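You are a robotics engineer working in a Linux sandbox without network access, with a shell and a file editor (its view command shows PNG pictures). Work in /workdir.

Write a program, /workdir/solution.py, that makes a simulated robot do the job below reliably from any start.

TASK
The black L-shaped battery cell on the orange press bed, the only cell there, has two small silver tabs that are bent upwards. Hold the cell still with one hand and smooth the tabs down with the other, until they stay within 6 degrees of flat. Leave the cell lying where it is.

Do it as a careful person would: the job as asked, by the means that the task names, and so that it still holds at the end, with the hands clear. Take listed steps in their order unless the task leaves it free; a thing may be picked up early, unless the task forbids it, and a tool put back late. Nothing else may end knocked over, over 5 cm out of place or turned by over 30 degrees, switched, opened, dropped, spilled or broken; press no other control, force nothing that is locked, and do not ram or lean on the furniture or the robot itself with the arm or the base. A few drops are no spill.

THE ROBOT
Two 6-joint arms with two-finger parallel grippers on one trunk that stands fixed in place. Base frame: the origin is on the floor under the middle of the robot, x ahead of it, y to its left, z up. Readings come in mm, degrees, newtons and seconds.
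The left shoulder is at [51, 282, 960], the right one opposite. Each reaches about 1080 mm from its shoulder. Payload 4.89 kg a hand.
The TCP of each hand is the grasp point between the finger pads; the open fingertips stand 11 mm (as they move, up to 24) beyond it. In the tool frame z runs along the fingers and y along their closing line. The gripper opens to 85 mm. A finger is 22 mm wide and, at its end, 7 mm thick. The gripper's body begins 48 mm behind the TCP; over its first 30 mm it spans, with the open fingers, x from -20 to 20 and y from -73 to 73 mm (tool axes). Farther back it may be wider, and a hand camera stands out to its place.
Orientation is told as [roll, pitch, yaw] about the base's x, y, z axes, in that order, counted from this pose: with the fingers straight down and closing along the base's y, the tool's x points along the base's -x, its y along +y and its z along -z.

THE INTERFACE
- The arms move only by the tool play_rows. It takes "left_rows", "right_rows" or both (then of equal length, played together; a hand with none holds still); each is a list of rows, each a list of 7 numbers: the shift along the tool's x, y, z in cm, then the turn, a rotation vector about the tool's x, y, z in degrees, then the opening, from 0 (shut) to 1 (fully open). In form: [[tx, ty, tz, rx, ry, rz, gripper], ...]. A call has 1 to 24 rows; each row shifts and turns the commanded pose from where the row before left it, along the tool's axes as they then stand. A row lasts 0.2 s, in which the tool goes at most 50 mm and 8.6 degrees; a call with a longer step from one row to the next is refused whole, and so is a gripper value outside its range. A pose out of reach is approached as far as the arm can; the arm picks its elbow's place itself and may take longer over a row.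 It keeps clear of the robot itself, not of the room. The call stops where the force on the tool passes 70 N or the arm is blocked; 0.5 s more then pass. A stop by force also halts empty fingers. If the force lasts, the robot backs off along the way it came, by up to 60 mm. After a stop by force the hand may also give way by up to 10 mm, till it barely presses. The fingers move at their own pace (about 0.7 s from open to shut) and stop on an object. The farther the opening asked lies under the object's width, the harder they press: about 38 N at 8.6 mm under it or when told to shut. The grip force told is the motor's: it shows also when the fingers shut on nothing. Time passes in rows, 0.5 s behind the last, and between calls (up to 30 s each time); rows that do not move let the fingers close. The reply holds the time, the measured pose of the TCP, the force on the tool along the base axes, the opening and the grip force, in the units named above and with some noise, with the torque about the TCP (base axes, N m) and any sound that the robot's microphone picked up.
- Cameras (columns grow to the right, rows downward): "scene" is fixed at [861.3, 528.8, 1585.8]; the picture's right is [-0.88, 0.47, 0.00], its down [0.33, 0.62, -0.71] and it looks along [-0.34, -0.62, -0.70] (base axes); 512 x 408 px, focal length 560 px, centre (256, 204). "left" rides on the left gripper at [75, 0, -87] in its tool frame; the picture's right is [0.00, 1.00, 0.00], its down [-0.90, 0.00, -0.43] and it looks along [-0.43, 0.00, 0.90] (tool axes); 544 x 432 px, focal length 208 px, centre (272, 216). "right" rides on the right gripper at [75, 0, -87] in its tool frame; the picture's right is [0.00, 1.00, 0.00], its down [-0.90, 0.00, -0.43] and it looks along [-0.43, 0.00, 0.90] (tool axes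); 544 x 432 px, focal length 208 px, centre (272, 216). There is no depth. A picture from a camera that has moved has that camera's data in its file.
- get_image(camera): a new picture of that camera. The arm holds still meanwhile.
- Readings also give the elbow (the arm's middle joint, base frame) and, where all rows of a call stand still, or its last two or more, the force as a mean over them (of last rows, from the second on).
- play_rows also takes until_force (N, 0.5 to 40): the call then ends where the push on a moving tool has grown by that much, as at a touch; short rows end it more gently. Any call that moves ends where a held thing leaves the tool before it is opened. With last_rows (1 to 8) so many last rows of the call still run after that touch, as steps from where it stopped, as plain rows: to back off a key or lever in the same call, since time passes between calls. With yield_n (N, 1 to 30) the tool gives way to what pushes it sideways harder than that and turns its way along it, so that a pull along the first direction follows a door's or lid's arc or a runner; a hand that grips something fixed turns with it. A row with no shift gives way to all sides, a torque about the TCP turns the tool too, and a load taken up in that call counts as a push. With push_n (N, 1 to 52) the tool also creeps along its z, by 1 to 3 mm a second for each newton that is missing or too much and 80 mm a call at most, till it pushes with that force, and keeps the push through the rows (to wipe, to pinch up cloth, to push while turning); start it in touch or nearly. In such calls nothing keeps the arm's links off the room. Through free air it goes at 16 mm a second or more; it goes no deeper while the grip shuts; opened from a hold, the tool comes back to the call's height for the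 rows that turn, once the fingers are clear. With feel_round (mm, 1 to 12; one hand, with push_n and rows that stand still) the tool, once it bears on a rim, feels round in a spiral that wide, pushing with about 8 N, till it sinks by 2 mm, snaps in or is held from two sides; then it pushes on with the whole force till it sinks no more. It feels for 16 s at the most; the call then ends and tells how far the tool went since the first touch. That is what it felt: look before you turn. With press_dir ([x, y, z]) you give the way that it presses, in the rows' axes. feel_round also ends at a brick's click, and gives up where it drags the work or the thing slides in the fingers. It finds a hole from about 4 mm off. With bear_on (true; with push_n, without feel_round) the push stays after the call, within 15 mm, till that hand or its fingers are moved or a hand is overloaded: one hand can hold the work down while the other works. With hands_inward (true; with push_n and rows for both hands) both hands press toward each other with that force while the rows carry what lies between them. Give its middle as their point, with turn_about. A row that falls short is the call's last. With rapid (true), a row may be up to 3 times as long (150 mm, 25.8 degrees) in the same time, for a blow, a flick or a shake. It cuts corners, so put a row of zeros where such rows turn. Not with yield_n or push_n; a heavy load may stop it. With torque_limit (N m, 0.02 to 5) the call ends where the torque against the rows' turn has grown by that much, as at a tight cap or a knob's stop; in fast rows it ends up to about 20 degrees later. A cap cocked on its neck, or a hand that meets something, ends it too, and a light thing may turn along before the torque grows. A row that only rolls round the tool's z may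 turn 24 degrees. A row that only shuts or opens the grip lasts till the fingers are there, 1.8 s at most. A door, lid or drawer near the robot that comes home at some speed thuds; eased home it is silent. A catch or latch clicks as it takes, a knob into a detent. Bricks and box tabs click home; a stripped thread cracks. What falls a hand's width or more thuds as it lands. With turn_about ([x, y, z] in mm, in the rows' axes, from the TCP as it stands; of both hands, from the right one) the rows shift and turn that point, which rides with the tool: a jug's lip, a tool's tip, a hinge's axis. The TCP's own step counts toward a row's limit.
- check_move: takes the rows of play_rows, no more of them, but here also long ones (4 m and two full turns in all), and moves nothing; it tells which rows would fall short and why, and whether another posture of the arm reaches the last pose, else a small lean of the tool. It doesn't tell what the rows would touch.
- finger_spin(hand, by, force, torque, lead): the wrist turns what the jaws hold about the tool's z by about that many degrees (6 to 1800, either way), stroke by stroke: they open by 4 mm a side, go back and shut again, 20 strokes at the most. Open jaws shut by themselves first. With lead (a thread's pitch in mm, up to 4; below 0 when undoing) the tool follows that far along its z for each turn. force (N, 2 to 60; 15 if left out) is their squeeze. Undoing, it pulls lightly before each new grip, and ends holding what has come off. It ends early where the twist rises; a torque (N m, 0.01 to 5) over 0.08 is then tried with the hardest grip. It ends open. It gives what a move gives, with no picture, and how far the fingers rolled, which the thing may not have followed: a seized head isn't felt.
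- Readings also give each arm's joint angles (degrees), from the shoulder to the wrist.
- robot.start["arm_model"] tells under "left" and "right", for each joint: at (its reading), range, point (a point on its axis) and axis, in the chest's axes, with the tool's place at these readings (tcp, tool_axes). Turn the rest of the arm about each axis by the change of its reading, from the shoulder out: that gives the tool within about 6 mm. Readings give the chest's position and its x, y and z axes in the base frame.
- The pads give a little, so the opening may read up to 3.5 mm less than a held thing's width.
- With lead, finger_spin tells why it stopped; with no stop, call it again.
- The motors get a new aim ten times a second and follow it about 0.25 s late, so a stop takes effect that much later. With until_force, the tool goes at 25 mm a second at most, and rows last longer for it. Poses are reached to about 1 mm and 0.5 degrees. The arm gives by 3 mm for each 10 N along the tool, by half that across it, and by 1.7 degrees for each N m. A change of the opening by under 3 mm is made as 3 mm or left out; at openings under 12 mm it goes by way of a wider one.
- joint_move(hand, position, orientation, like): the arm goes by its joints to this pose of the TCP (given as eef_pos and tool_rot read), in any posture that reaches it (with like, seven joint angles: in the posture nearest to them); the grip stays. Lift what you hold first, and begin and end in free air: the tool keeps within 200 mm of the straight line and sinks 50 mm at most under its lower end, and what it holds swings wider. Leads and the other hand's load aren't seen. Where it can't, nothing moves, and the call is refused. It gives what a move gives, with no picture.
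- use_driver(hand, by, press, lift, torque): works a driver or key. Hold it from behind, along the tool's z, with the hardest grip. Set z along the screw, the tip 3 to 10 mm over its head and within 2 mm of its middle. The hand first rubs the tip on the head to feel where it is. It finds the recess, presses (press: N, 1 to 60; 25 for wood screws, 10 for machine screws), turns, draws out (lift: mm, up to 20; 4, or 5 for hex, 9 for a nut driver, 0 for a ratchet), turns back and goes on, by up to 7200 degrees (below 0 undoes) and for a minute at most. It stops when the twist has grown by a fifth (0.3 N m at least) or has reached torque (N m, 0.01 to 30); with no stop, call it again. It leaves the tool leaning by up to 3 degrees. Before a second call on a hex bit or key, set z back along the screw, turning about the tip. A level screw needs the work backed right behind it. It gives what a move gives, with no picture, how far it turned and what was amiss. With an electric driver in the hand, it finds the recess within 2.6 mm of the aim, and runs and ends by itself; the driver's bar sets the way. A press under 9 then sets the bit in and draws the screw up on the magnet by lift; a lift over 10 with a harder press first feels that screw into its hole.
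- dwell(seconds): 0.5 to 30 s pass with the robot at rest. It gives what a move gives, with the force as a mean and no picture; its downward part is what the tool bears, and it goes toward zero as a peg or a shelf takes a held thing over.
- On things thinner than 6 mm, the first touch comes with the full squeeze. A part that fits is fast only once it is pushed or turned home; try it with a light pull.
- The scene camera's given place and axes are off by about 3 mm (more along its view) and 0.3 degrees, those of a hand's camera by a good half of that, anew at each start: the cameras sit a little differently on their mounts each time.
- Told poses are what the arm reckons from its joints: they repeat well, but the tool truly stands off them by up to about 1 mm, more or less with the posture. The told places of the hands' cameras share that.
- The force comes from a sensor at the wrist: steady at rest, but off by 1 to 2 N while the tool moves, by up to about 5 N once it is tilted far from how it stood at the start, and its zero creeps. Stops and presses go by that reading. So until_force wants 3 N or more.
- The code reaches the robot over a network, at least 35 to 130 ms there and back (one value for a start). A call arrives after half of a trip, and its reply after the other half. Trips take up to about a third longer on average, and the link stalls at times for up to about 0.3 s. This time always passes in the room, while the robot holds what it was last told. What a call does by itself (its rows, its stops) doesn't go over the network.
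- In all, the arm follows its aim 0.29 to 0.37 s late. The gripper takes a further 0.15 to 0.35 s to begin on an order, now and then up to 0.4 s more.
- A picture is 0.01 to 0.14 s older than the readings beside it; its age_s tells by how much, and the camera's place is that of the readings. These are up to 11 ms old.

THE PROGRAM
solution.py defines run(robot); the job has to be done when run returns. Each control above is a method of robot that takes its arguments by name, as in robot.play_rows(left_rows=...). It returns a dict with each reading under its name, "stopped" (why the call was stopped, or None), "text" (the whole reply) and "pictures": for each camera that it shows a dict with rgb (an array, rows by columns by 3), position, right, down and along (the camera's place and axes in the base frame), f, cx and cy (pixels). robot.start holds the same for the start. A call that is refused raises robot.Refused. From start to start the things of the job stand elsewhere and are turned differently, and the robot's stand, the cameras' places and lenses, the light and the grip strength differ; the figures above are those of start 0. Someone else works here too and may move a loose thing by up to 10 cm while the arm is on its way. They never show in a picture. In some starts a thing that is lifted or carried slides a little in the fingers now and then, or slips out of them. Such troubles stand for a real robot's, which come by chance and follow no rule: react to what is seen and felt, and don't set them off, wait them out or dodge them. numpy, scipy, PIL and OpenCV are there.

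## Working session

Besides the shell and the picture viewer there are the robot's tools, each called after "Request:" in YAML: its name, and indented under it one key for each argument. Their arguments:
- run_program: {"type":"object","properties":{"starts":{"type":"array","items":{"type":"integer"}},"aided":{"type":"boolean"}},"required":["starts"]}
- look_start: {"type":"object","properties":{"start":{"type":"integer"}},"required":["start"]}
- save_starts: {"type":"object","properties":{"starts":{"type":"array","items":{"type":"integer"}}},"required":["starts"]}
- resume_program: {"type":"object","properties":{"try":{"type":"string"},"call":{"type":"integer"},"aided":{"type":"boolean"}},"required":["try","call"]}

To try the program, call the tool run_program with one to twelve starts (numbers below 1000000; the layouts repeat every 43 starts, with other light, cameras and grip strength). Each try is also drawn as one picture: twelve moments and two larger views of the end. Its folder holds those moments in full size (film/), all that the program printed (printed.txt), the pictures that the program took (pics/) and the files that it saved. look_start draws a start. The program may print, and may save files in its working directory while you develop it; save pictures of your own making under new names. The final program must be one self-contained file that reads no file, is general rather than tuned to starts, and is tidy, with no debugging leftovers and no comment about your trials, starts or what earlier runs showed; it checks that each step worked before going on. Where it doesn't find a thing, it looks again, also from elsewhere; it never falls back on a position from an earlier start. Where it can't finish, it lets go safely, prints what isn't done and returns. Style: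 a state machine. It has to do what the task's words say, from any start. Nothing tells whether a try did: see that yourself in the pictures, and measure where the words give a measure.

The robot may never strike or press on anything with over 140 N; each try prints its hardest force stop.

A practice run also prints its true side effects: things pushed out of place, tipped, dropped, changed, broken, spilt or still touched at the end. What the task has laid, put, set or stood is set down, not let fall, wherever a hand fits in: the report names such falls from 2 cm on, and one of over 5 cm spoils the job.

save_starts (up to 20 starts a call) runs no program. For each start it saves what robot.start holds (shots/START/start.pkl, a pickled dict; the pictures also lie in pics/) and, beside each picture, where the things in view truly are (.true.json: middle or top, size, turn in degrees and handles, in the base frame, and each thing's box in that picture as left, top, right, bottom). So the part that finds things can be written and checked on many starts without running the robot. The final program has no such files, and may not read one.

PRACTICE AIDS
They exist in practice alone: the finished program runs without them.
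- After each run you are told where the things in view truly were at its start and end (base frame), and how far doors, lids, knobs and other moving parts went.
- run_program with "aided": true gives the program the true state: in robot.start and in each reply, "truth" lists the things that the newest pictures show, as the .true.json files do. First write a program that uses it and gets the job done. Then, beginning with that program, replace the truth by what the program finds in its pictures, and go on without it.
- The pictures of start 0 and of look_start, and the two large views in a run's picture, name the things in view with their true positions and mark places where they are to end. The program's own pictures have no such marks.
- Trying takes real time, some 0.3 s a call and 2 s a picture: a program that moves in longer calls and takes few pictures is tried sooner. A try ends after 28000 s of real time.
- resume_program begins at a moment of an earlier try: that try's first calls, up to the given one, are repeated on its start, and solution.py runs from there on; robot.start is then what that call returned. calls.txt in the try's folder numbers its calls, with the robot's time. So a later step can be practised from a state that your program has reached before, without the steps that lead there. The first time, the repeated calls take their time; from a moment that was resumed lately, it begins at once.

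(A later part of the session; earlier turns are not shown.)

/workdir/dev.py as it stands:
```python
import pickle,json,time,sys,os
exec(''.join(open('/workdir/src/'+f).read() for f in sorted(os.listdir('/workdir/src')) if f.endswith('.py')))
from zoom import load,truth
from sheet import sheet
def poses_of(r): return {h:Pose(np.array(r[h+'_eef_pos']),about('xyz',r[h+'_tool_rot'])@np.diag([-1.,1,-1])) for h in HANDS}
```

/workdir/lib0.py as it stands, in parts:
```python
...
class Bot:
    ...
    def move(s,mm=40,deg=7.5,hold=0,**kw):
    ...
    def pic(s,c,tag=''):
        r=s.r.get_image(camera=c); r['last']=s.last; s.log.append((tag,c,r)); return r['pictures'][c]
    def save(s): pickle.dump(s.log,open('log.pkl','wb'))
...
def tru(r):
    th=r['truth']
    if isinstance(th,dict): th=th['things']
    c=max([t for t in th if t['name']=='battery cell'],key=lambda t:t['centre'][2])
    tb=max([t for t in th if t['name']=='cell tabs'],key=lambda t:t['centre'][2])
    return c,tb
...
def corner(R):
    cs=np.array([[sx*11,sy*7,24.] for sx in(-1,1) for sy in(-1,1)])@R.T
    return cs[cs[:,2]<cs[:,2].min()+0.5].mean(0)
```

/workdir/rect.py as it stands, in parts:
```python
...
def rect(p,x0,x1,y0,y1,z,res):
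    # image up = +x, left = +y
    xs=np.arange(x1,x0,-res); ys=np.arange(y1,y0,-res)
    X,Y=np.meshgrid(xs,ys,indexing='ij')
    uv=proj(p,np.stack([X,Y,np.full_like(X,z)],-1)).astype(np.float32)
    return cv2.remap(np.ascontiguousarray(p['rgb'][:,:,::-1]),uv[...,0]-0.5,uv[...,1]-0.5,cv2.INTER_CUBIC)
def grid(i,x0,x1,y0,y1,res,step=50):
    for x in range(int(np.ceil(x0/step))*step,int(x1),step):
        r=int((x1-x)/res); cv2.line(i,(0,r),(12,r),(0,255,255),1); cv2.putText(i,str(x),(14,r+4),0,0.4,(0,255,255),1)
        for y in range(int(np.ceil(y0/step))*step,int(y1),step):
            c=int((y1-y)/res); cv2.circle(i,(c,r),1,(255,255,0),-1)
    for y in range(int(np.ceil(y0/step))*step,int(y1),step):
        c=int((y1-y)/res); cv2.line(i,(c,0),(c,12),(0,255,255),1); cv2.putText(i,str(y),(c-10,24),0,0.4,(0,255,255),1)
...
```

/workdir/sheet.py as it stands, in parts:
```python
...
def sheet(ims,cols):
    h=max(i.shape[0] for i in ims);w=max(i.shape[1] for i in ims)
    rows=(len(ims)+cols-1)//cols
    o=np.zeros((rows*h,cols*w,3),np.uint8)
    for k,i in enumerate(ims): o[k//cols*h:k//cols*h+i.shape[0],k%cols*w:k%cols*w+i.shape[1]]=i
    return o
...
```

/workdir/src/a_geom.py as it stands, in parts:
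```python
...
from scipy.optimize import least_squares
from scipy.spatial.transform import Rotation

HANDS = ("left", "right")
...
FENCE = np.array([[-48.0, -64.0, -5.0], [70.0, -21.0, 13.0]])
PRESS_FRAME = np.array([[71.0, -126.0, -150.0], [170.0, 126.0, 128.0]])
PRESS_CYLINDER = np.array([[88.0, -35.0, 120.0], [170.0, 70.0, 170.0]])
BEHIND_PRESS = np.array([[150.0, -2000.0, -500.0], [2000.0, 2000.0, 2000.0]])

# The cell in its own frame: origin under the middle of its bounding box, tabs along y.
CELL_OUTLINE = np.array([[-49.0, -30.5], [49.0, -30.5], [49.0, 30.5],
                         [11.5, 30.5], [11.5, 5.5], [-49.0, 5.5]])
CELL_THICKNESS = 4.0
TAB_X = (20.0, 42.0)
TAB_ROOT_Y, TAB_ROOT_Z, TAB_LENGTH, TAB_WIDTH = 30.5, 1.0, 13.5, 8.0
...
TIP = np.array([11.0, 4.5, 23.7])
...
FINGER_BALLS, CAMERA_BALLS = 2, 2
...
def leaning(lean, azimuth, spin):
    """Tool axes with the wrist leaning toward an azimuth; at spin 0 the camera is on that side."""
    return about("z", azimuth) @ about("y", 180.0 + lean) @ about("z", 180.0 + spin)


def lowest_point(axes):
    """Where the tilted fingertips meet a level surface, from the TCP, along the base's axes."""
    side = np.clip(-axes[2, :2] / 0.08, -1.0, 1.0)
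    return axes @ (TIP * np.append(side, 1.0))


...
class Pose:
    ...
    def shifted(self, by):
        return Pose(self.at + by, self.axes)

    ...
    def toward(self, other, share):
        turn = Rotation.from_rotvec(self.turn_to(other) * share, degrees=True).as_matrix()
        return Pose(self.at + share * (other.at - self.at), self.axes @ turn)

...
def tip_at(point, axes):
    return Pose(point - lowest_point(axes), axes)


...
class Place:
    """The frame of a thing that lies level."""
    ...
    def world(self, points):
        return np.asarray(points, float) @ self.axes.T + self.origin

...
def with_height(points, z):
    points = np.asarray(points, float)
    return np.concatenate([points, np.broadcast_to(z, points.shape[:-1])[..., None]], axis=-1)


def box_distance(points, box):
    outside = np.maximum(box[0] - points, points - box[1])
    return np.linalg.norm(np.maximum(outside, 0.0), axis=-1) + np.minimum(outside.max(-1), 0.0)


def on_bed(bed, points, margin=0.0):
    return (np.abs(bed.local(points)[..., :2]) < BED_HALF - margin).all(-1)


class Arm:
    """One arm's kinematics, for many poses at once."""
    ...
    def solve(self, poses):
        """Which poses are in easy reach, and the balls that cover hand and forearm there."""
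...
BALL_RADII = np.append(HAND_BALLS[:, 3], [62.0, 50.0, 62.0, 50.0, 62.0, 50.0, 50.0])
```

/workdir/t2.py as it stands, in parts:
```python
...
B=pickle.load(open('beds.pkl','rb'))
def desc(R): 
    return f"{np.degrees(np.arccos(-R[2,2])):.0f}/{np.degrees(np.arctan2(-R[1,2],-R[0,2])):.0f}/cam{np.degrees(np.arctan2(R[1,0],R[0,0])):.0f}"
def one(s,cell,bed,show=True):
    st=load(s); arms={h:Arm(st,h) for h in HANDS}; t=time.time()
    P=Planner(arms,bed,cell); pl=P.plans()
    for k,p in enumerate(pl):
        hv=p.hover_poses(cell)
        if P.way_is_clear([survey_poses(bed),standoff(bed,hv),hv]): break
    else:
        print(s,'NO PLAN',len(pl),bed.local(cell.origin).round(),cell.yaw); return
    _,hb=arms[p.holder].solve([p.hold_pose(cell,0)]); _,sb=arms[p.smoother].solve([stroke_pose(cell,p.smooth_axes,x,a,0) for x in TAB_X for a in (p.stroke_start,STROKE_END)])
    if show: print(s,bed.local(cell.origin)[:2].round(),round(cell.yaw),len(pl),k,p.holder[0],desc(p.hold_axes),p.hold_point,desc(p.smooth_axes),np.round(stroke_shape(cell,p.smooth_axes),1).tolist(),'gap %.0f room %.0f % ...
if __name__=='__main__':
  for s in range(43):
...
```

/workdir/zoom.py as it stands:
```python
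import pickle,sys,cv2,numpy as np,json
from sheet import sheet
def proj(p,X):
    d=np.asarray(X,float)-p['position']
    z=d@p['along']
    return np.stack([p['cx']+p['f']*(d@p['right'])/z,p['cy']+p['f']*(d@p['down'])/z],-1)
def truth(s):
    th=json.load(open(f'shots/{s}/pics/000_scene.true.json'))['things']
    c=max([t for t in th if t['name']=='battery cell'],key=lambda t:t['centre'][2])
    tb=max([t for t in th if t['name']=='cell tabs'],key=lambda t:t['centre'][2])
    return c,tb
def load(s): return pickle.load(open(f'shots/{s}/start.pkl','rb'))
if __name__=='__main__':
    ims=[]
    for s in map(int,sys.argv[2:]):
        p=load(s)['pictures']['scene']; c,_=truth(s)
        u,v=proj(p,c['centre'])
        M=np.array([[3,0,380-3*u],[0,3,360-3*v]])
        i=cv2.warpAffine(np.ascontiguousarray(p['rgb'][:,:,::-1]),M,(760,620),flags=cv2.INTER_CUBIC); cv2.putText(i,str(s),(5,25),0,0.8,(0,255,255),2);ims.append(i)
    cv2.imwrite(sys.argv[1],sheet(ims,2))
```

View /workdir/v/a.png

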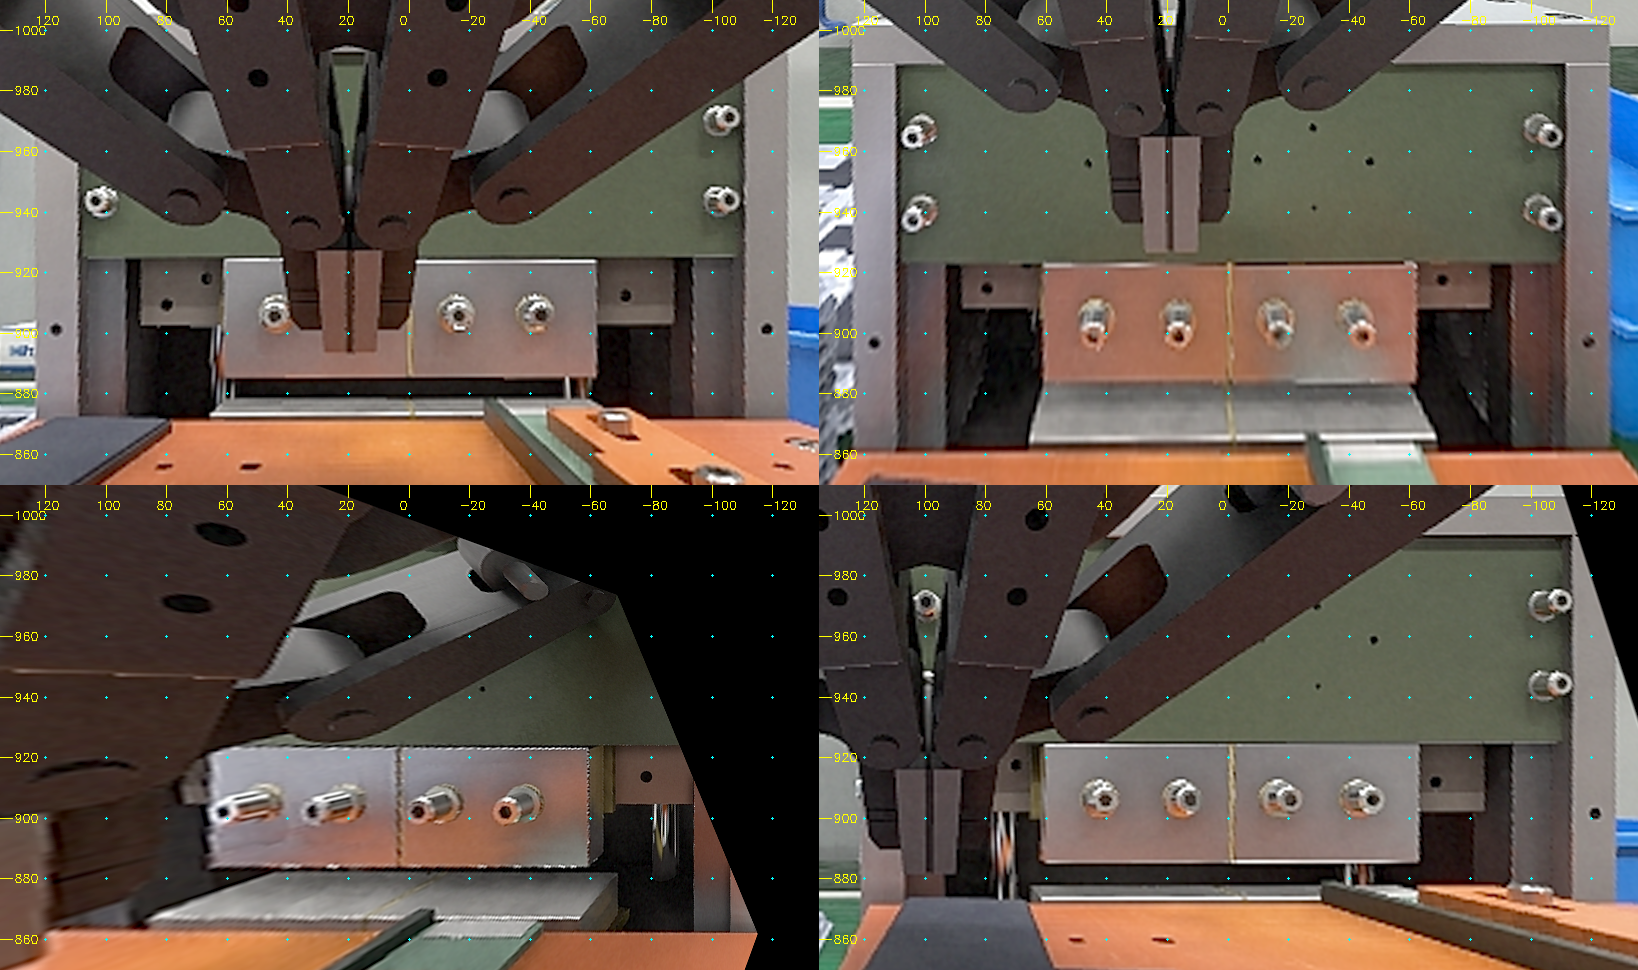

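```bash
cd /workdir/src; python3 - <<'E'
s=open('a_geom.py').read()
a=s.index('PRESS_FRAME ='); b=s.index('\n# The cell in its own')
s=s[:a]+'''PRESS = np.array([
    [[77.0, -126.0, -150.0], [170.0, 126.0, 128.0]],       # frame and blade
    [[71.0, -110.0, 25.0], [80.0, 110.0, 104.0]],          # screw heads on its front
    [[88.0, -35.0, 120.0], [170.0, 70.0, 170.0]],          # air cylinder
    [[150.0, -2000.0, -500.0], [2000.0, 2000.0, 2000.0]],  # hose, fan, post and shelf
])
'''+s[b:]
open('a_geom.py','w').write(s)
E
cat > c_plan.py <<'E'

# ---------------------------------------------------------------- planning

OUTWARD = {"left": 1.0, "right": -1.0}
HOVER = 25.0
HOLD_POINTS = ((31.0, 0.0), (31.0, -18.0), (10.0, -19.0), (10.0, -6.0), (-14.0, -19.0),
               (-14.0, -6.0), (-37.0, -19.0), (-37.0, -6.0))
STROKE_END = TAB_LENGTH


@dataclass(frozen=True)
class Plan:
    """Which hand does what, how each is turned, and where on the cell it touches."""
    holder: str
    hold_axes: np.ndarray
    hold_point: tuple
    smoother: str
    smooth_axes: np.ndarray
    stroke_start: float

    def hold_pose(self, cell, height):
        return tip_at(cell.world([*self.hold_point, CELL_THICKNESS + height]), self.hold_axes)

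    def stroke_pose(self, cell, across, along, height):
        return tip_at(cell.world([across, TAB_ROOT_Y + along, height]), self.smooth_axes)

    def hover_poses(self, cell):
        return {self.holder: self.hold_pose(cell, HOVER),
                self.smoother: self.stroke_pose(cell, np.mean(TAB_X), self.stroke_start, HOVER)}


def standoff(bed, poses):
    """The poses drawn up, apart and back from the press."""
    return {hand: pose.shifted(bed.axes @ [-40.0, 45.0 * OUTWARD[hand], 80.0])
            for hand, pose in poses.items()}


def survey_poses(bed):
    return {hand: tip_at(bed.world([-90.0, 25.0 + 125.0 * side, 150.0]),
                         leaning(25.0, bed.yaw + 180.0 - 35.0 * side, 0.0))
            for hand, side in OUTWARD.items()}


def press_distance(points):
    return np.min([box_distance(points, box) for box in PRESS], 0)


def room_gap(bed, balls):
    """The least gap from each set of balls, those of the fingers aside, to press, fence and bed."""
    local = bed.local(balls)
    distance = np.min([press_distance(local), box_distance(local, FENCE), local[..., 2]], 0)
    return (distance - BALL_RADII)[..., FINGER_BALLS:].min(-1)


def hand_gap(one, other):
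    """The least gap between each set of balls in one and each in the other."""
    distance = cdist(one.reshape(-1, 3), other.reshape(-1, 3)).reshape(one.shape[:2] + other.shape[:2])
    return ((distance - BALL_RADII).min(3) - BALL_RADII[:, None]).min(1)


def finger_points(axes):
    """Points on the edges of the shut fingers, from their lowest point, along the base's axes."""
    corners = TIP[:2] * np.array([[-1, -1], [1, -1], [1, 1], [-1, 1]])
    rim = np.concatenate([np.linspace(a, b, 12) for a, b in zip(corners, np.roll(corners, 1, 0))])
    flanks = [with_height(corners * [1.0, min(1.0 + back / 7.0, 3.0)], TIP[2] - back)
              for back in (1.0, 2.0, 3.5, 5.0, 7.0, 14.0, 24.0, 34.0)]
    return np.concatenate([with_height(rim, TIP[2]), *flanks]) @ axes.T - lowest_point(axes)


def shortfall(gap, wanted):
    return np.maximum(1.0 - gap / wanted, 0.0) ** 2


class Turnings:
    """The ways one hand can be turned near a point, leaning off the press and the other hand."""

    def __init__(self, arm, hand, bed, point):
        axes = np.array([leaning(lean, bed.yaw + 180.0 - swing * OUTWARD[hand], spin)
                         for lean, swing, spin in itertools.product(
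                             range(15, 46, 6), range(-15, 106, 15), range(-120, 121, 15))])
        easy, balls = arm.solve([tip_at(point, a) for a in axes])
        self.bed, self.axes, self.balls = bed, axes[easy], balls[easy] - point
        self.fingers = np.array([finger_points(a) for a in self.axes])
        camera_forward = 1.0 + self.axes[:, :, 0] @ bed.axes[:, 0]
        self.awkward = (3.0 * (1.0 + self.axes[:, 2, 2]) + 0.3 * camera_forward
                        + 10.0 * np.maximum(np.abs(self.axes[:, 2, 1]) - 0.45, 0.0))

    def nearness(self, point):
        """A cost for how near each turning comes to the press with its tip at the point."""
        fingers = self.bed.local(self.fingers + point)
        finger_gap = np.minimum(press_distance(fingers), box_distance(fingers, FENCE)).min(1)
        gap = room_gap(self.bed, self.balls + point)
        cost = 6.0 * shortfall(gap, 20.0) + 6.0 * shortfall(finger_gap, 10.0)
        return np.where((gap > 4.0) & (finger_gap > 2.0), cost, np.inf)


def cheapest(costs, count):
    order = np.argsort(costs)[:count]
    return order[np.isfinite(costs[order])]


def rated_plans(bed, cell, holder, holds, smoother, strokes):
    """The workable plans in which these hands hold and smooth, each with its cost."""
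    # A stroke begins as near the root as the fingers can come without resting on the cell.
    fingers = strokes.fingers @ cell.axes
    low, touching = fingers[..., 2] < CELL_THICKNESS - 0.5, fingers[..., 2] < 0.3
    start = np.maximum(2.0 - np.where(low, fingers[..., 1], np.inf).min(1), 4.0)
    width = (np.where(touching, fingers[..., 0], -np.inf).max(1)
             - np.where(touching, fingers[..., 0], np.inf).min(1))
    way = cell.world([[x, TAB_ROOT_Y + along, height] for x in TAB_X
                      for along, height in ((5.0, 0.0), (STROKE_END, 0.0), (7.0, HOVER))])
    stroke_cost = (strokes.awkward + 0.25 * start + 1.5 * shortfall(width, 8.0)
                   + np.max([strokes.nearness(point) for point in way], 0))
    stroke_cost[start > TAB_LENGTH - 4.0] = np.inf
    chosen = cheapest(stroke_cost, 80)
    stroke_balls = strokes.balls[chosen, None] + way[:, None]
    rated = []
    for hold_point in HOLD_POINTS:
        point = cell.world([*hold_point, CELL_THICKNESS])
        # Held in line with the tabs, the cell resists the stroke's drag best.
        hold_cost = holds.awkward + holds.nearness(point) + abs(hold_point[0] - np.mean(TAB_X)) / 30.0
        fitting = cheapest(hold_cost, 200)
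        if not on_bed(bed, point, 8.0) or not len(fitting):
            continue
        for k, balls in zip(chosen, stroke_balls):
            gap = hand_gap(holds.balls[fitting] + point, balls).min(1)
            total = np.where(gap > 10.0, hold_cost[fitting] + 10.0 * shortfall(gap, 35.0), np.inf)
            rated += [(total[j] + stroke_cost[k], Plan(holder, holds.axes[fitting[j]], hold_point,
                                                       smoother, strokes.axes[k], start[k]))
                      for j in cheapest(total, 1)]
    return rated


def way_is_clear(arms, bed, stations):
    """Whether both hands can go straight from station to station."""
    balls = []
    for hand in HANDS:
        poses = [a[hand].toward(b[hand], share) for a, b in zip(stations, stations[1:])
                 for share in np.linspace(0.0, 1.0, 9)]
        easy, way = arms[hand].solve(poses)
        fingers = bed.local([finger_points(pose.axes) + pose.tip for pose in poses])
        if not easy.all() or room_gap(bed, way).min() < 3.0 or press_distance(fingers).min() < 2.0:
            return False
        balls.append(way)
    return np.diag(hand_gap(*balls)).min() > 8.0


def choose_plan(arms, bed, cell):
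    """The best plan whose way in is clear, or None."""
    turnings = {hand: Turnings(arms[hand], hand, bed, cell.origin) for hand in HANDS}
    rated = [option for holder, smoother in itertools.permutations(HANDS)
             for option in rated_plans(bed, cell, holder, turnings[holder], smoother, turnings[smoother])]
    for _, plan in sorted(rated, key=lambda option: option[0])[:60]:
        hover = plan.hover_poses(cell)
        if way_is_clear(arms, bed, [survey_poses(bed), standoff(bed, hover), hover]):
            return plan
    return None

E
sed -i 's/^from scipy.spatial.transform import Rotation/from scipy.spatial.distance import cdist\n&/' a_geom.py
cd /workdir; python3 - <<'E'
s=open('t2.py').read()
a=s.index('def one'); b=s.index("if __name__")
s=s[:a]+'''def one(s,cell,bed,show=True):
    st=load(s); arms={h:Arm(st,h) for h in HANDS}; t=time.time()
    p=choose_plan(arms,bed,cell)
    if p is None:
        print(s,'NO PLAN',bed.local(cell.origin).round(),cell.yaw); return
    sp=[p.stroke_pose(cell,x,a,0) for x in TAB_X for a in (p.stroke_start,STROKE_END)]
    _,hb=arms[p.holder].solve([p.hold_pose(cell,0)]); _,sb=arms[p.smoother].solve(sp)
    f=bed.local([finger_points(q.axes)+q.tip for q in sp]); fp=finger_points(p.smooth_axes)@cell.axes
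    if show: print(s,bed.local(cell.origin)[:2].round(),round(cell.yaw),p.holder[0],desc(p.hold_axes),p.hold_point,desc(p.smooth_axes),'st %.1f w %.0f'%(p.stroke_start,np.ptp(fp[fp[:,2]<.3,0])),'gap %.0f room %.0f %.0f f %.0f %.0f'%(hand_gap(hb,sb).min(),room_gap(bed,hb).min(),room_gap(bed,sb).min(),press_distance(f).min(),box_distance(f,FENCE).min()),'%.1fs'%(time.time()-t))
'''+s[b:]
open('t2.py','w').write(s)
E
python3 t2.py
```

```text
0 [ 8. 80.] 175 l 27/120/cam-163 (31.0, -18.0) 39/-120/cam-120 st 6.7 w 8 gap 29 room 23 18 f 70 36 13.3s
1 [37. 55.] 94 r 33/-150/cam160 (-37.0, -6.0) 39/120/cam120 st 7.4 w 4 gap 26 room 14 18 f 57 76 7.6s
2 [-18.  30.] 94 r 21/-120/cam178 (-14.0, -19.0) 39/120/cam120 st 7.4 w 4 gap 36 room 17 18 f 112 51 10.1s
3 [-20.  44.] 83 r 27/-105/cam-168 (-14.0, -19.0) 39/150/cam150 st 6.6 w 8 gap 41 room 17 18 f 106 75 10.1s
4 NO PLAN [-26.  31.   0.] -32.0
5 NO PLAN [ 9. 61.  0.] -68.0
6 [13. 71.] 58 r 27/-135/cam162 (-14.0, -19.0) 39/120/cam120 st 6.9 w 8 gap 41 room 17 18 f 54 112 9.6s
7 NO PLAN [-5. 40.  0.] -154.0
8 [-29.  41.] -73 l 27/135/cam-177 (-37.0, -19.0) 27/-135/cam-168 st 4.0 w 1 gap 9 room 25 14 f 28 17 9.1s
9 NO PLAN [-11.  56.   0.] -72.0
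10 [-12.  72.] 81 r 27/-120/cam177 (-14.0, -19.0) 39/135/cam135 st 7.2 w 7 gap 38 room 21 18 f 99 103 10.6s
11 [16. 80.] -172 l 27/135/cam-148 (31.0, -18.0) 39/-105/cam-105 st 6.6 w 8 gap 29 room 23 14 f 53 31 9.4s
12 [-21.  51.] 54 r 27/-120/cam163 (10.0, -19.0) 39/120/cam120 st 6.7 w 8 gap 35 room 21 18 f 82 93 10.4s
13 [-9. 35.] 139 l 27/105/cam-178 (31.0, -18.0) 39/-135/cam-135 st 5.4 w 9 gap 30 room 23 16 f 103 18 10.4s
14 [12. 59.] 112 l 33/120/cam-176 (31.0, -18.0) 39/-120/cam-120 st 7.2 w 7 gap 27 room 23 18 f 86 58 10.3s
15 [-17.  47.] 90 r 27/-120/cam177 (-14.0, -19.0) 39/120/cam139 st 4.4 w 1 gap 34 room 19 19 f 108 71 11.8s
16 [22. 48.] 145 l 27/120/cam-163 (31.0, -18.0) 39/-120/cam-120 st 5.5 w 9 gap 32 room 21 18 f 70 23 8.7s
17 [-4. 47.] -85 l 27/135/cam152 (-37.0, -19.0) 39/-135/cam-172 st 4.3 w 1 gap 14 room 26 9 f 13 11 9.5s
18 [-4. 42.] 7 r 45/-135/cam-96 (31.0, -18.0) 39/135/cam135 st 7.2 w 7 gap 25 room 15 18 f 23 88 9.6s
19 [17. 90.] 178 l 27/135/cam-148 (31.0, -18.0) 33/-105/cam-105 st 7.9 w 9 gap 29 room 23 19 f 60 49 10.1s
20 [-25.  75.] 152 l 27/120/cam-163 (31.0, -18.0) 39/-120/cam-120 st 5.3 w 9 gap 30 room 23 18 f 115 46 8.7s
21 [-19.  45.] 31 r 27/-120/cam163 (10.0, -19.0) 39/120/cam120 st 5.2 w 9 gap 32 room 17 18 f 57 90 8.5s
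22 [10. 60.] 162 l 27/135/cam-148 (31.0, -18.0) 39/-105/cam-105 st 5.3 w 9 gap 31 room 23 18 f 76 25 8.7s
23 [-31.  49.] -175 l 27/105/cam-178 (-14.0, -19.0) 33/-150/cam-150 st 8.2 w 4 gap 37 room 23 14 f 101 9 6.8s
24 [-20.  51.] -22 r 27/-120/cam-120 (31.0, -18.0) 45/135/cam96 st 4.8 w 1 gap 19 room 22 14 f 25 72 7.4s
25 [22. 50.] -168 l 45/120/cam159 (-14.0, -19.0) 27/-120/cam-120 st 9.0 w 7 gap 35 room 21 10 f 41 7 6.8s
26 [-18.  48.] -139 l 27/90/cam-153 (-37.0, -19.0) 21/-120/cam-88 st 9.4 w 1 gap 33 room 24 10 f 61 4 2.4s
27 [-13.  62.] -126 l 27/105/cam-138 (-37.0, -19.0) 27/-150/cam-117 st 4.8 w 0 gap 28 room 24 15 f 42 11 7.9s
28 NO PLAN [ 3. 78.  0.] -31.0
29 [-23.  59.] 150 l 27/135/cam32 (31.0, -18.0) 39/-120/cam-120 st 5.1 w 9 gap 32 room 23 18 f 113 33 7.9s
30 [-21.  54.] 110 l 27/90/cam153 (31.0, -18.0) 39/-165/cam-165 st 5.5 w 9 gap 29 room 20 18 f 116 69 8.1s
31 [-19.  17.] -3 r 33/-120/cam-85 (31.0, -18.0) 39/135/cam135 st 7.4 w 6 gap 23 room 12 18 f 30 58 8.3s
32 [-32.  69.] 88 r 27/-90/cam-153 (-14.0, -19.0) 39/180/cam-180 st 5.3 w 9 gap 35 room 19 18 f 121 99 7.9s
33 [-30.  65.] 68 r 27/-105/cam178 (10.0, -19.0) 39/135/cam135 st 6.6 w 8 gap 35 room 18 18 f 105 103 8.3s
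34 [20. 48.] 49 r 21/-135/cam163 (-37.0, -19.0) 39/135/cam135 st 5.4 w 9 gap 44 room 17 18 f 35 92 8.6s
35 [ 7. 71.] 171 l 27/120/cam-163 (31.0, -18.0) 39/-120/cam-120 st 6.5 w 8 gap 29 room 23 18 f 74 30 9.0s
36 NO PLAN [-20.  31.   0.] -144.0
37 [-3. 86.] 168 l 27/120/cam-163 (10.0, -19.0) 39/-120/cam-120 st 6.3 w 9 gap 33 room 23 18 f 85 45 8.7s
38 NO PLAN [-8. 57.  0.] -41.0
39 [ 0. 53.] 56 r 27/-120/cam177 (-14.0, -19.0) 39/135/cam135 st 5.9 w 9 gap 39 room 18 18 f 62 96 10.4s
40 [ 3. 28.] 108 r 33/-135/cam175 (-37.0, -19.0) 39/120/cam139 st 4.2 w 1 gap 31 room 12 19 f 92 37 11.3s
41 NO PLAN [-23.  70.   0.] -53.0
42 [-6. 47.] -157 l 27/135/cam-135 (-14.0, -19.0) 27/-90/cam-90 st 8.7 w 8 gap 31 room 22 8 f 65 5 7.3s
```

```bash
cd /workdir; cat > t3.py <<'E'
from t2 import *
for s in map(int,sys.argv[1:]):
    c,_=truth(s); cell=Place(*c['centre'][:2],875,c['yaw']); bed=Place(*B[s],875,0)
    st=load(s); arms={h:Arm(st,h) for h in HANDS}
    T={h:Turnings(arms[h],h,bed,cell.origin) for h in HANDS}
    print(s,'tabs',bed.local(cell.world([[x,TAB_ROOT_Y+a,0] for x in TAB_X for a in (0,13.5)]))[:,:2].round().tolist(),[len(T[h].axes) for h in HANDS])
    for ho,sm in itertools.permutations(HANDS):
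        S=T[sm]
        fingers=S.fingers@cell.axes; low=fingers[...,2]<3.5; start=np.maximum(2.0 - np.where(low, fingers[..., 1], np.inf).min(1), 4.0)
        way = cell.world([[x, TAB_ROOT_Y + along, height] for x in TAB_X for along, height in ((5.0, 0.0), (STROKE_END, 0.0), (7.0, HOVER))])
        n=np.array([np.isfinite(S.nearness(p)) for p in way])
        r=sorted(rated_plans(bed,cell,ho,T[ho],sm,S),key=lambda o:o[0])
        print('  sm',sm,'start ok',(start<9.5).sum(),'near ok',n.sum(1),n.all(0).sum(),(n.all(0)&(start<9.5)).sum(),'plans',len(r))
        for cost,p in r[:1]:
            hv=p.hover_poses(cell)
            print('     %.1f'%cost,desc(p.hold_axes),p.hold_point,desc(p.smooth_axes),way_is_clear(arms,bed,[survey_poses(bed),standoff(bed,hv)]),way_is_clear(arms,bed,[standoff(bed,hv),hv]))
E
python3 t3.py 4 5 7 9 28 36 38 41
```

```text
4 tabs [[7.0, 46.0], [14.0, 58.0], [26.0, 35.0], [33.0, 46.0]] [884, 880]
  sm right start ok 674 near ok [609 575 655 378 348 470] 335 255 plans 0
  sm left start ok 466 near ok [657 625 673 416 375 475] 371 229 plans 0
5 tabs [[45.0, 54.0], [57.0, 59.0], [53.0, 33.0], [66.0, 39.0]] [883, 860]
  sm right start ok 638 near ok [173  65 120  46   6  17] 6 0 plans 0
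  sm left start ok 548 near ok [197  69 129  52   6  18] 6 0 plans 0
7 tabs [[-10.0, 4.0], [-4.0, -8.0], [-29.0, -6.0], [-23.0, -18.0]] [876, 888]
  sm right start ok 457 near ok [536 237 786 171   0 858] 0 0 plans 0
  sm left start ok 668 near ok [478 184 782 120   0 853] 0 0 plans 0
9 tabs [[24.0, 46.0], [37.0, 51.0], [31.0, 25.0], [44.0, 30.0]] [888, 876]
  sm right start ok 650 near ok [384 300 452 305 221 353] 219 158 plans 0
  sm left start ok 565 near ok [418 331 461 340 246 357] 246 172 plans 0
28 tabs [[36.0, 94.0], [43.0, 105.0], [55.0, 83.0], [62.0, 94.0]] [876, 865]
  sm right start ok 664 near ok [302 260 358  68  22  26] 20 10 plans 0
  sm left start ok 458 near ok [414 374 481  71  22  26] 20 8 plans 0
36 tabs [[-18.0, -5.0], [-10.0, -16.0], [-36.0, -18.0], [-28.0, -29.0]] [884, 887]
  sm right start ok 467 near ok [198  13 823   0   0 870] 0 0 plans 0
  sm left start ok 676 near ok [150   8 822   0   0 870] 0 0 plans 0
38 tabs [[27.0, 67.0], [36.0, 77.0], [44.0, 52.0], [53.0, 63.0]] [876, 888]
  sm right start ok 680 near ok [375 334 441 208 157 229] 153 114 plans 0
  sm left start ok 475 near ok [430 393 495 233 171 246] 171 119 plans 0
41 tabs [[13.0, 72.0], [24.0, 81.0], [27.0, 55.0], [37.0, 63.0]] [876, 866]
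  sm right start ok 662 near ok [555 476 586 367 309 438] 305 218 plans 0
  sm left start ok 500 near ok [624 552 647 405 346 461] 344 224 plans 0
```

```bash
cd /workdir; cat > e6.py <<'E'
def run(robot):
    b=Bot(robot)
    b.g={'left':0.,'right':0.}
    for k,(p,R) in enumerate((([775,-20,915],lean(0,180)),([775,-25,910],lean(50,180)),([760,10,910],lean(45,-90,(0,-1,0))))):
        b.move(left=(np.array([550,400,1100.]),lean(0,0)),right=(np.array(p,float)+[-80,0,80],R)); b.move(right=(np.array(p,float),R)); b.pic('right',str(k)); b.move(right=(np.array(p,float)+[-80,0,80],R))
    b.move(right=(np.array([550,-300,1100.]),lean(0,0)))
    p=[750,-50,915];R=lean(45,90,(0,1,0))
    b.move(left=(np.array(p,float)+[-80,0,80],R)); b.move(left=(np.array(p,float),R)); b.pic('left','l')
    b.save()
E
cat lib0.py e6.py > solution.py
```

```text
(no output)
```

Request:
run_program:
  starts: [36]

```text
start 36: the program ran to its end; ended at 26 s after 16 calls; force stops 0; side effects: none; picture: runs/010_start36/film.png
truly, at the start (base frame, mm): battery cell middle [755.0, 31.0, 877.0], turned -144.0 degrees; cell tabs middle [752.0, -17.0, 878.0], turned to 18.0 degrees (shut 0.0, open 20.0); battery cell middle [680.0, 249.0, 862.0], turned -89.0 degrees; cell tabs middle [718.0, 219.0, 863.0], turned to 12.7 degrees (shut 0.0, open 20.0); battery cell middle [677.0, 372.0, 862.0], turned -89.0 degrees; cell tray middle [776.0, 313.0, 861.0], turned -89.0 degrees; green press button middle [718.0, -60.0, 836.0], slid to -0.0 (shut 0.0, open 3.0); cell tray middle [776.0, 313.0, 852.0], turned -89.0 degrees; cell tray middle [776.0, 313.0, 842.0], turned -89.0 degrees; battery cell middle [776.0, 375.0, 862.0], turned -88.0 degrees; cell tray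 middle [776.0, 313.0, 833.0], turned -89.0 degrees; cell tray middle [776.0, 313.0, 823.0], turned -89.0 degrees; press power switch middle [698.0, -70.0, 789.0], turned to 22.0 degrees (shut -22.0, open 22.0); cell tabs middle [813.0, 345.0, 863.0], turned to 17.4 degrees (shut 0.0, open 20.0); cell tray middle [776.0, 313.0, 814.0], turned -89.0 degrees; counter reset button middle [721.0, -8.0, 836.0], slid to -0.0 (shut 0.0, open 2.0)
truly, at the end (base frame, mm): battery cell middle [755.0, 31.0, 877.0], turned -144.0 degrees; cell tabs middle [752.0, -17.0, 878.0], turned to 18.0 degrees (shut 0.0, open 20.0); green press button middle [718.0, -60.0, 836.0], slid to -0.0 (shut 0.0, open 3.0); counter reset button middle [721.0, -8.0, 836.0], slid to -0.0 (shut 0.0, open 2.0); press power switch middle [698.0, -70.0, 789.0], turned to 22.0 degrees (shut -22.0, open 22.0); press ram middle [879.0, 0.0, 931.0], slid to 0.0 (shut 0.0, open 10.0); cell tabs middle [718.0, 219.0, 863.0], turned to 12.7 degrees (shut 0.0, open 20.0); battery cell middle [680.0, 249.0, 862.0], turned -89.0 degrees; battery cell middle [878.0, 253.0, 862.0], turned -89.0 degrees; cell tray middle [776.0, 313.0, 861.0], turned -89.0 degrees; cell tray middle [776.0, 313.0, 852.0], turned -89.0 degrees; cell tray middle [776.0, 313.0, 842.0], turned -89.0 degrees; caliper slider middle [833.0, -386.0, 769.0], slid to 4.0 (shut 0.0, open 190.0); cell tray middle [776.0, 313.0, 833.0], turned -89.0 degrees; cell tray middle [776.0, 313.0, 823.0], turned -89.0 degrees; cell tray middle [776.0, 313.0, 814.0], turned -89.0 degrees
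truly, parts that move: cell tabs turns from 0 (shut) to 20 (open) degrees: 18 at the start, 18 to 18 on the way, 18 at the end; cell tabs turns from 0 (shut) to 20 (open) degrees: 12.7 at the start, 12.7 to 12.7 on the way, 12.7 at the end; green press button slides from 0 (shut) to 3 (open) mm: -0 at the start, -0 to -0 on the way, -0 at the end; press power switch turns from -22 (shut) to 22 (open) degrees: 22 at the start, 22 to 22 on the way, 22 at the end; cell tabs turns from 0 (shut) to 20 (open) degrees: 17.4 at the start, 17.4 to 17.4 on the way, 17.4 at the end; counter reset button slides from 0 (shut) to 2 (open) mm: -0 at the start, -0 to -0 on the way, -0 at the end; press ram slides from 0 (shut) to 10 (open) mm: 0 at the start, 0 to 0 on the way, 0 at the end; cell tabs turns from 0 (shut) to 20 (open) degrees: 16.5 at the start, 16.5 to 16.5 on the way, 16.5 at the end
```

```bash
cd /workdir; cat > m5.py <<'E'
from rect import *
L=pickle.load(open('runs/010_start36/log.pkl','rb'))
ims=[]
for k in range(4):
    p=L[k][2]['pictures'][L[k][1]]; print(p['position'])
    if k==0:
        b=(715.,850.,-85.,60.); i=rect(p,*b,875,0.22); grid(i,*b,0.22,10)
    else:
        u,v=proj(p,[755,-25,878]); M=np.array([[4,0,400-4*u],[0,4,300-4*v]]); i=cv2.warpAffine(np.ascontiguousarray(p['rgb'][:,:,::-1]),M,(800,600),flags=cv2.INTER_CUBIC)[::-1,::-1].copy()
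    ims.append(i)
cv2.imwrite('v/a.png',sheet(ims,2))
E
python3 m5.py
```

```text
[ 700.   -20.9 1001.4]
[661.5 -24.8 907. ]
[ 760.9 -104.4  918.2]
[750.7  64.1 923.8]
```

View /workdir/v/a.png

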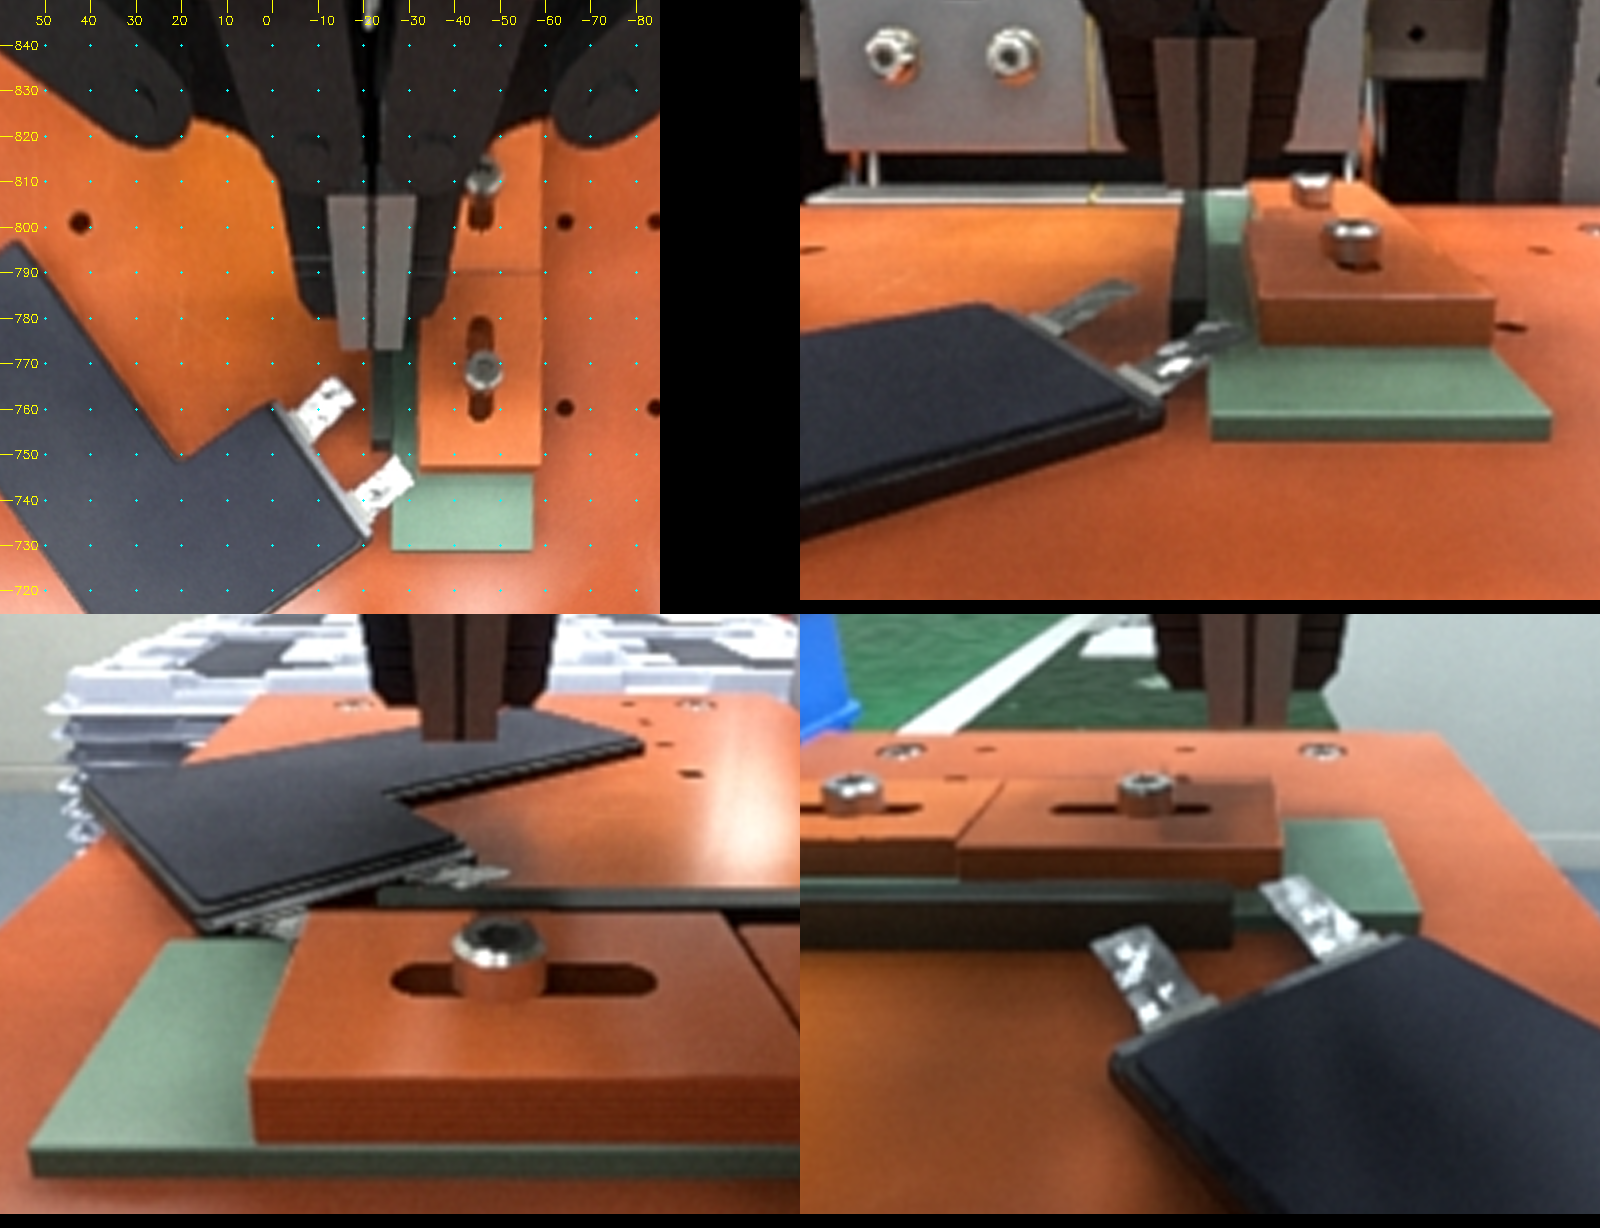

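```bash
cd /workdir; sed -i 's/\[\[sx\*11,sy\*7,24.\]/[[sx*11,sy*4.5,23.7]/' lib0.py; cat > e7.py <<'E'
def run(robot):
    b=Bot(robot)
    b.g={'left':0.,'right':0.}
    b.move(left=(np.array([550,400,1100.]),lean(0,0)),right=(np.array([720,-50,1000.]),lean(25,-135)))
    def probe(name,P,R,deep=0):
        P=np.array(P,float)-corner(R)
        b.move(right=(P+[0,0,30],R)); b.move(right=(P+[0,0,14],R))
        b.move(right=(P+[0,0,-4],R),mm=1.5,until_force=4)
        p,Rm=b.pose('right'); b.move(right=(p+[0,0,-1.5],Rm),hold=2); p,Rm=b.pose('right')
        b.pic('right'); print(name,(p+corner(Rm)).round(1),b.last['right_force'],tru(b.log[-1][2])[1]['now'])
        b.move(right=(P+[0,0,30],R)); b.pic('right'); print('   after',tru(b.log[-1][2])[1]['now'],tru(b.log[-1][2])[0]['centre'])
    R=lean(20,-135)
    probe('bed',[715,-45,875],R)
    probe('green',[734,-50,875],R)
    probe('bar',[790,-24,875],R)
    probe('clamp',[785,-50,875],R)
    R=lean(25,180,(0,-1,0))@Rot.from_euler('z',0).as_matrix()
    R=lean(22,100,(-1,0.6,0))
    print(R[2],corner(R))
    probe('tab',[761,-11,875],R)
    b.save()
E
cat lib0.py e7.py > solution.py
```

```text
(no output)
```

Request:
run_program:
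  starts: [36]
  aided: true

```text
start 36: the program ran to its end; ended at 38 s after 36 calls; force stops 0; side effects: none; picture: runs/011_start36/film.png
truly, at the start (base frame, mm): battery cell middle [755.0, 31.0, 877.0], turned -144.0 degrees; cell tabs middle [752.0, -17.0, 878.0], turned to 18.0 degrees (shut 0.0, open 20.0); battery cell middle [680.0, 249.0, 862.0], turned -89.0 degrees; cell tabs middle [718.0, 219.0, 863.0], turned to 12.7 degrees (shut 0.0, open 20.0); battery cell middle [677.0, 372.0, 862.0], turned -89.0 degrees; cell tray middle [776.0, 313.0, 861.0], turned -89.0 degrees; green press button middle [718.0, -60.0, 836.0], slid to -0.0 (shut 0.0, open 3.0); cell tray middle [776.0, 313.0, 852.0], turned -89.0 degrees; cell tray middle [776.0, 313.0, 842.0], turned -89.0 degrees; battery cell middle [776.0, 375.0, 862.0], turned -88.0 degrees; cell tray middle [776.0, 313.0, 833.0], turned -89.0 degrees; cell tray middle [776.0, 313.0, 823.0], turned -89.0 degrees; press power switch middle [698.0, -70.0, 789.0], turned to 22.0 degrees (shut -22.0, open 22.0); cell tabs middle [813.0, 345.0, 863.0], turned to 17.4 degrees (shut 0.0, open 20.0); cell tray middle [776.0, 313.0, 814.0], turned -89.0 degrees; counter reset button middle [721.0, -8.0, 836.0], slid to -0.0 (shut 0.0, open 2.0)
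truly, at the end (base frame, mm): battery cell middle [755.0, 31.0, 877.0], turned -145.0 degrees; cell tabs middle [751.0, -17.0, 878.0], turned to 14.4 degrees (shut 0.0, open 20.0); counter reset button middle [721.0, -8.0, 836.0], slid to -0.0 (shut 0.0, open 2.0); press ram middle [879.0, 0.0, 931.0], slid to 0.0 (shut 0.0, open 10.0); green press button middle [718.0, -60.0, 836.0], slid to -0.0 (shut 0.0, open 3.0); press power switch middle [698.0, -70.0, 789.0], turned to 22.0 degrees (shut -22.0, open 22.0); cell tabs middle [718.0, 219.0, 863.0], turned to 12.7 degrees (shut 0.0, open 20.0); battery cell middle [677.0, 372.0, 862.0], turned -89.0 degrees; battery cell middle [680.0, 249.0, 862.0], turned -89.0 degrees; cell tabs middle [915.0, 223.0, 863.0], turned to 16.5 degrees (shut 0.0, open 20.0); battery cell middle [878.0, 253.0, 862.0], turned -89.0 degrees; 4 mm hex key middle [837.0, -257.0, 762.0], turned 33.0 degrees; battery cell middle [776.0, 375.0, 862.0], turned -88.0 degrees; cell tray middle [776.0, 313.0, 861.0], turned -89.0 degrees; cell tray middle [776.0, 313.0, 852.0], turned -89.0 degrees; cell tray middle [776.0, 313.0, 842.0], turned -89.0 degrees
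truly, parts that move: cell tabs turns from 0 (shut) to 20 (open) degrees: 18 at the start, 14.4 to 18 on the way, 14.4 at the end; cell tabs turns from 0 (shut) to 20 (open) degrees: 12.7 at the start, 12.7 to 12.7 on the way, 12.7 at the end; green press button slides from 0 (shut) to 3 (open) mm: -0 at the start, -0 to -0 on the way, -0 at the end; press power switch turns from -22 (shut) to 22 (open) degrees: 22 at the start, 22 to 22 on the way, 22 at the end; cell tabs turns from 0 (shut) to 20 (open) degrees: 17.4 at the start, 17.4 to 17.4 on the way, 17.4 at the end; counter reset button slides from 0 (shut) to 2 (open) mm: -0 at the start, -0 to -0 on the way, -0 at the end; press ram slides from 0 (shut) to 10 (open) mm: 0 at the start, 0 to 0 on the way, 0 at the end; cell tabs turns from 0 (shut) to 20 (open) degrees: 16.5 at the start, 16.5 to 16.5 on the way, 16.5 at the end
bed [715.5 -45.9 874.9] [0.7, 0.1, 3.7] 18.0
   after 18.0 [755.0, 31.0, 877.0]
green [733.8 -49.8 880.9] [0.4, -0.2, 4.7] 18.0
   after 18.0 [755.0, 31.0, 877.0]
bar [790.3 -24.4 881.9] [0.4, 0.3, 4.4] 18.0
   after 18.0 [755.0, 31.0, 877.0]
clamp [785.3 -50.2 883.9] [0.3, -0.3, 5.0] 18.0
   after 18.0 [755.0, 31.0, 877.0]
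[-0.23489628 -0.29181131 -0.92718385] [ -5.79299478  -0.24236322 -25.8712673 ]
tab [761.9 -10.8 877.9] [-1.3, -0.7, 4.0] 2.6
   after 14.4 [755.0, 31.0, 877.0]
```

```bash
cd /workdir; cat > e8.py <<'E'
def run(robot):
    b=Bot(robot)
    b.g={'left':0.,'right':0.}
    c,tb=tru(robot.start); C=np.array(c['centre']); C[2]=875; Rc=Rot.from_euler('z',c['yaw'],degrees=True).as_matrix()
    R=lean(25,-95,(0,-1,0))
    P=C+Rc@[42,39,0]-corner(R)
    b.move(left=(np.array([550,400,1100.]),lean(0,0)),right=(P+[-30,0,100],R))
    b.move(right=(P+[0,0,12],R)); b.pic('right')
    def now(): return tru(b.last)[1]['now']
    def press(z,t):
        b.move(right=(P+[0,0,z],R),mm=6); t0=b.last['time']; a=now(); f=b.last['right_force']; p,Rm=b.pose('right')
        if t: b.last=robot.dwell(seconds=t)
        b.move(right=(P+[0,0,12],R)); a1=now(); b.last=robot.dwell(seconds=1.5)
        print('z',z,(p+corner(Rm))[2].round(1),'hold',t,'pressed',a,f,'released',a1,'later',now())
    for z,t in ((3.5,0),(3.5,5),(2.2,0),(2.2,0),(2.2,3),(2.2,10),(-1.5,0),(-1.5,0),(-1.5,0),(-1.5,2),(-1.5,5),(-1.5,20),(-4,5),(-8,5)): press(z,t)
    b.last=robot.dwell(seconds=30); print(now())
E
cat lib0.py e8.py > solution.py
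```

```text
(no output)
```

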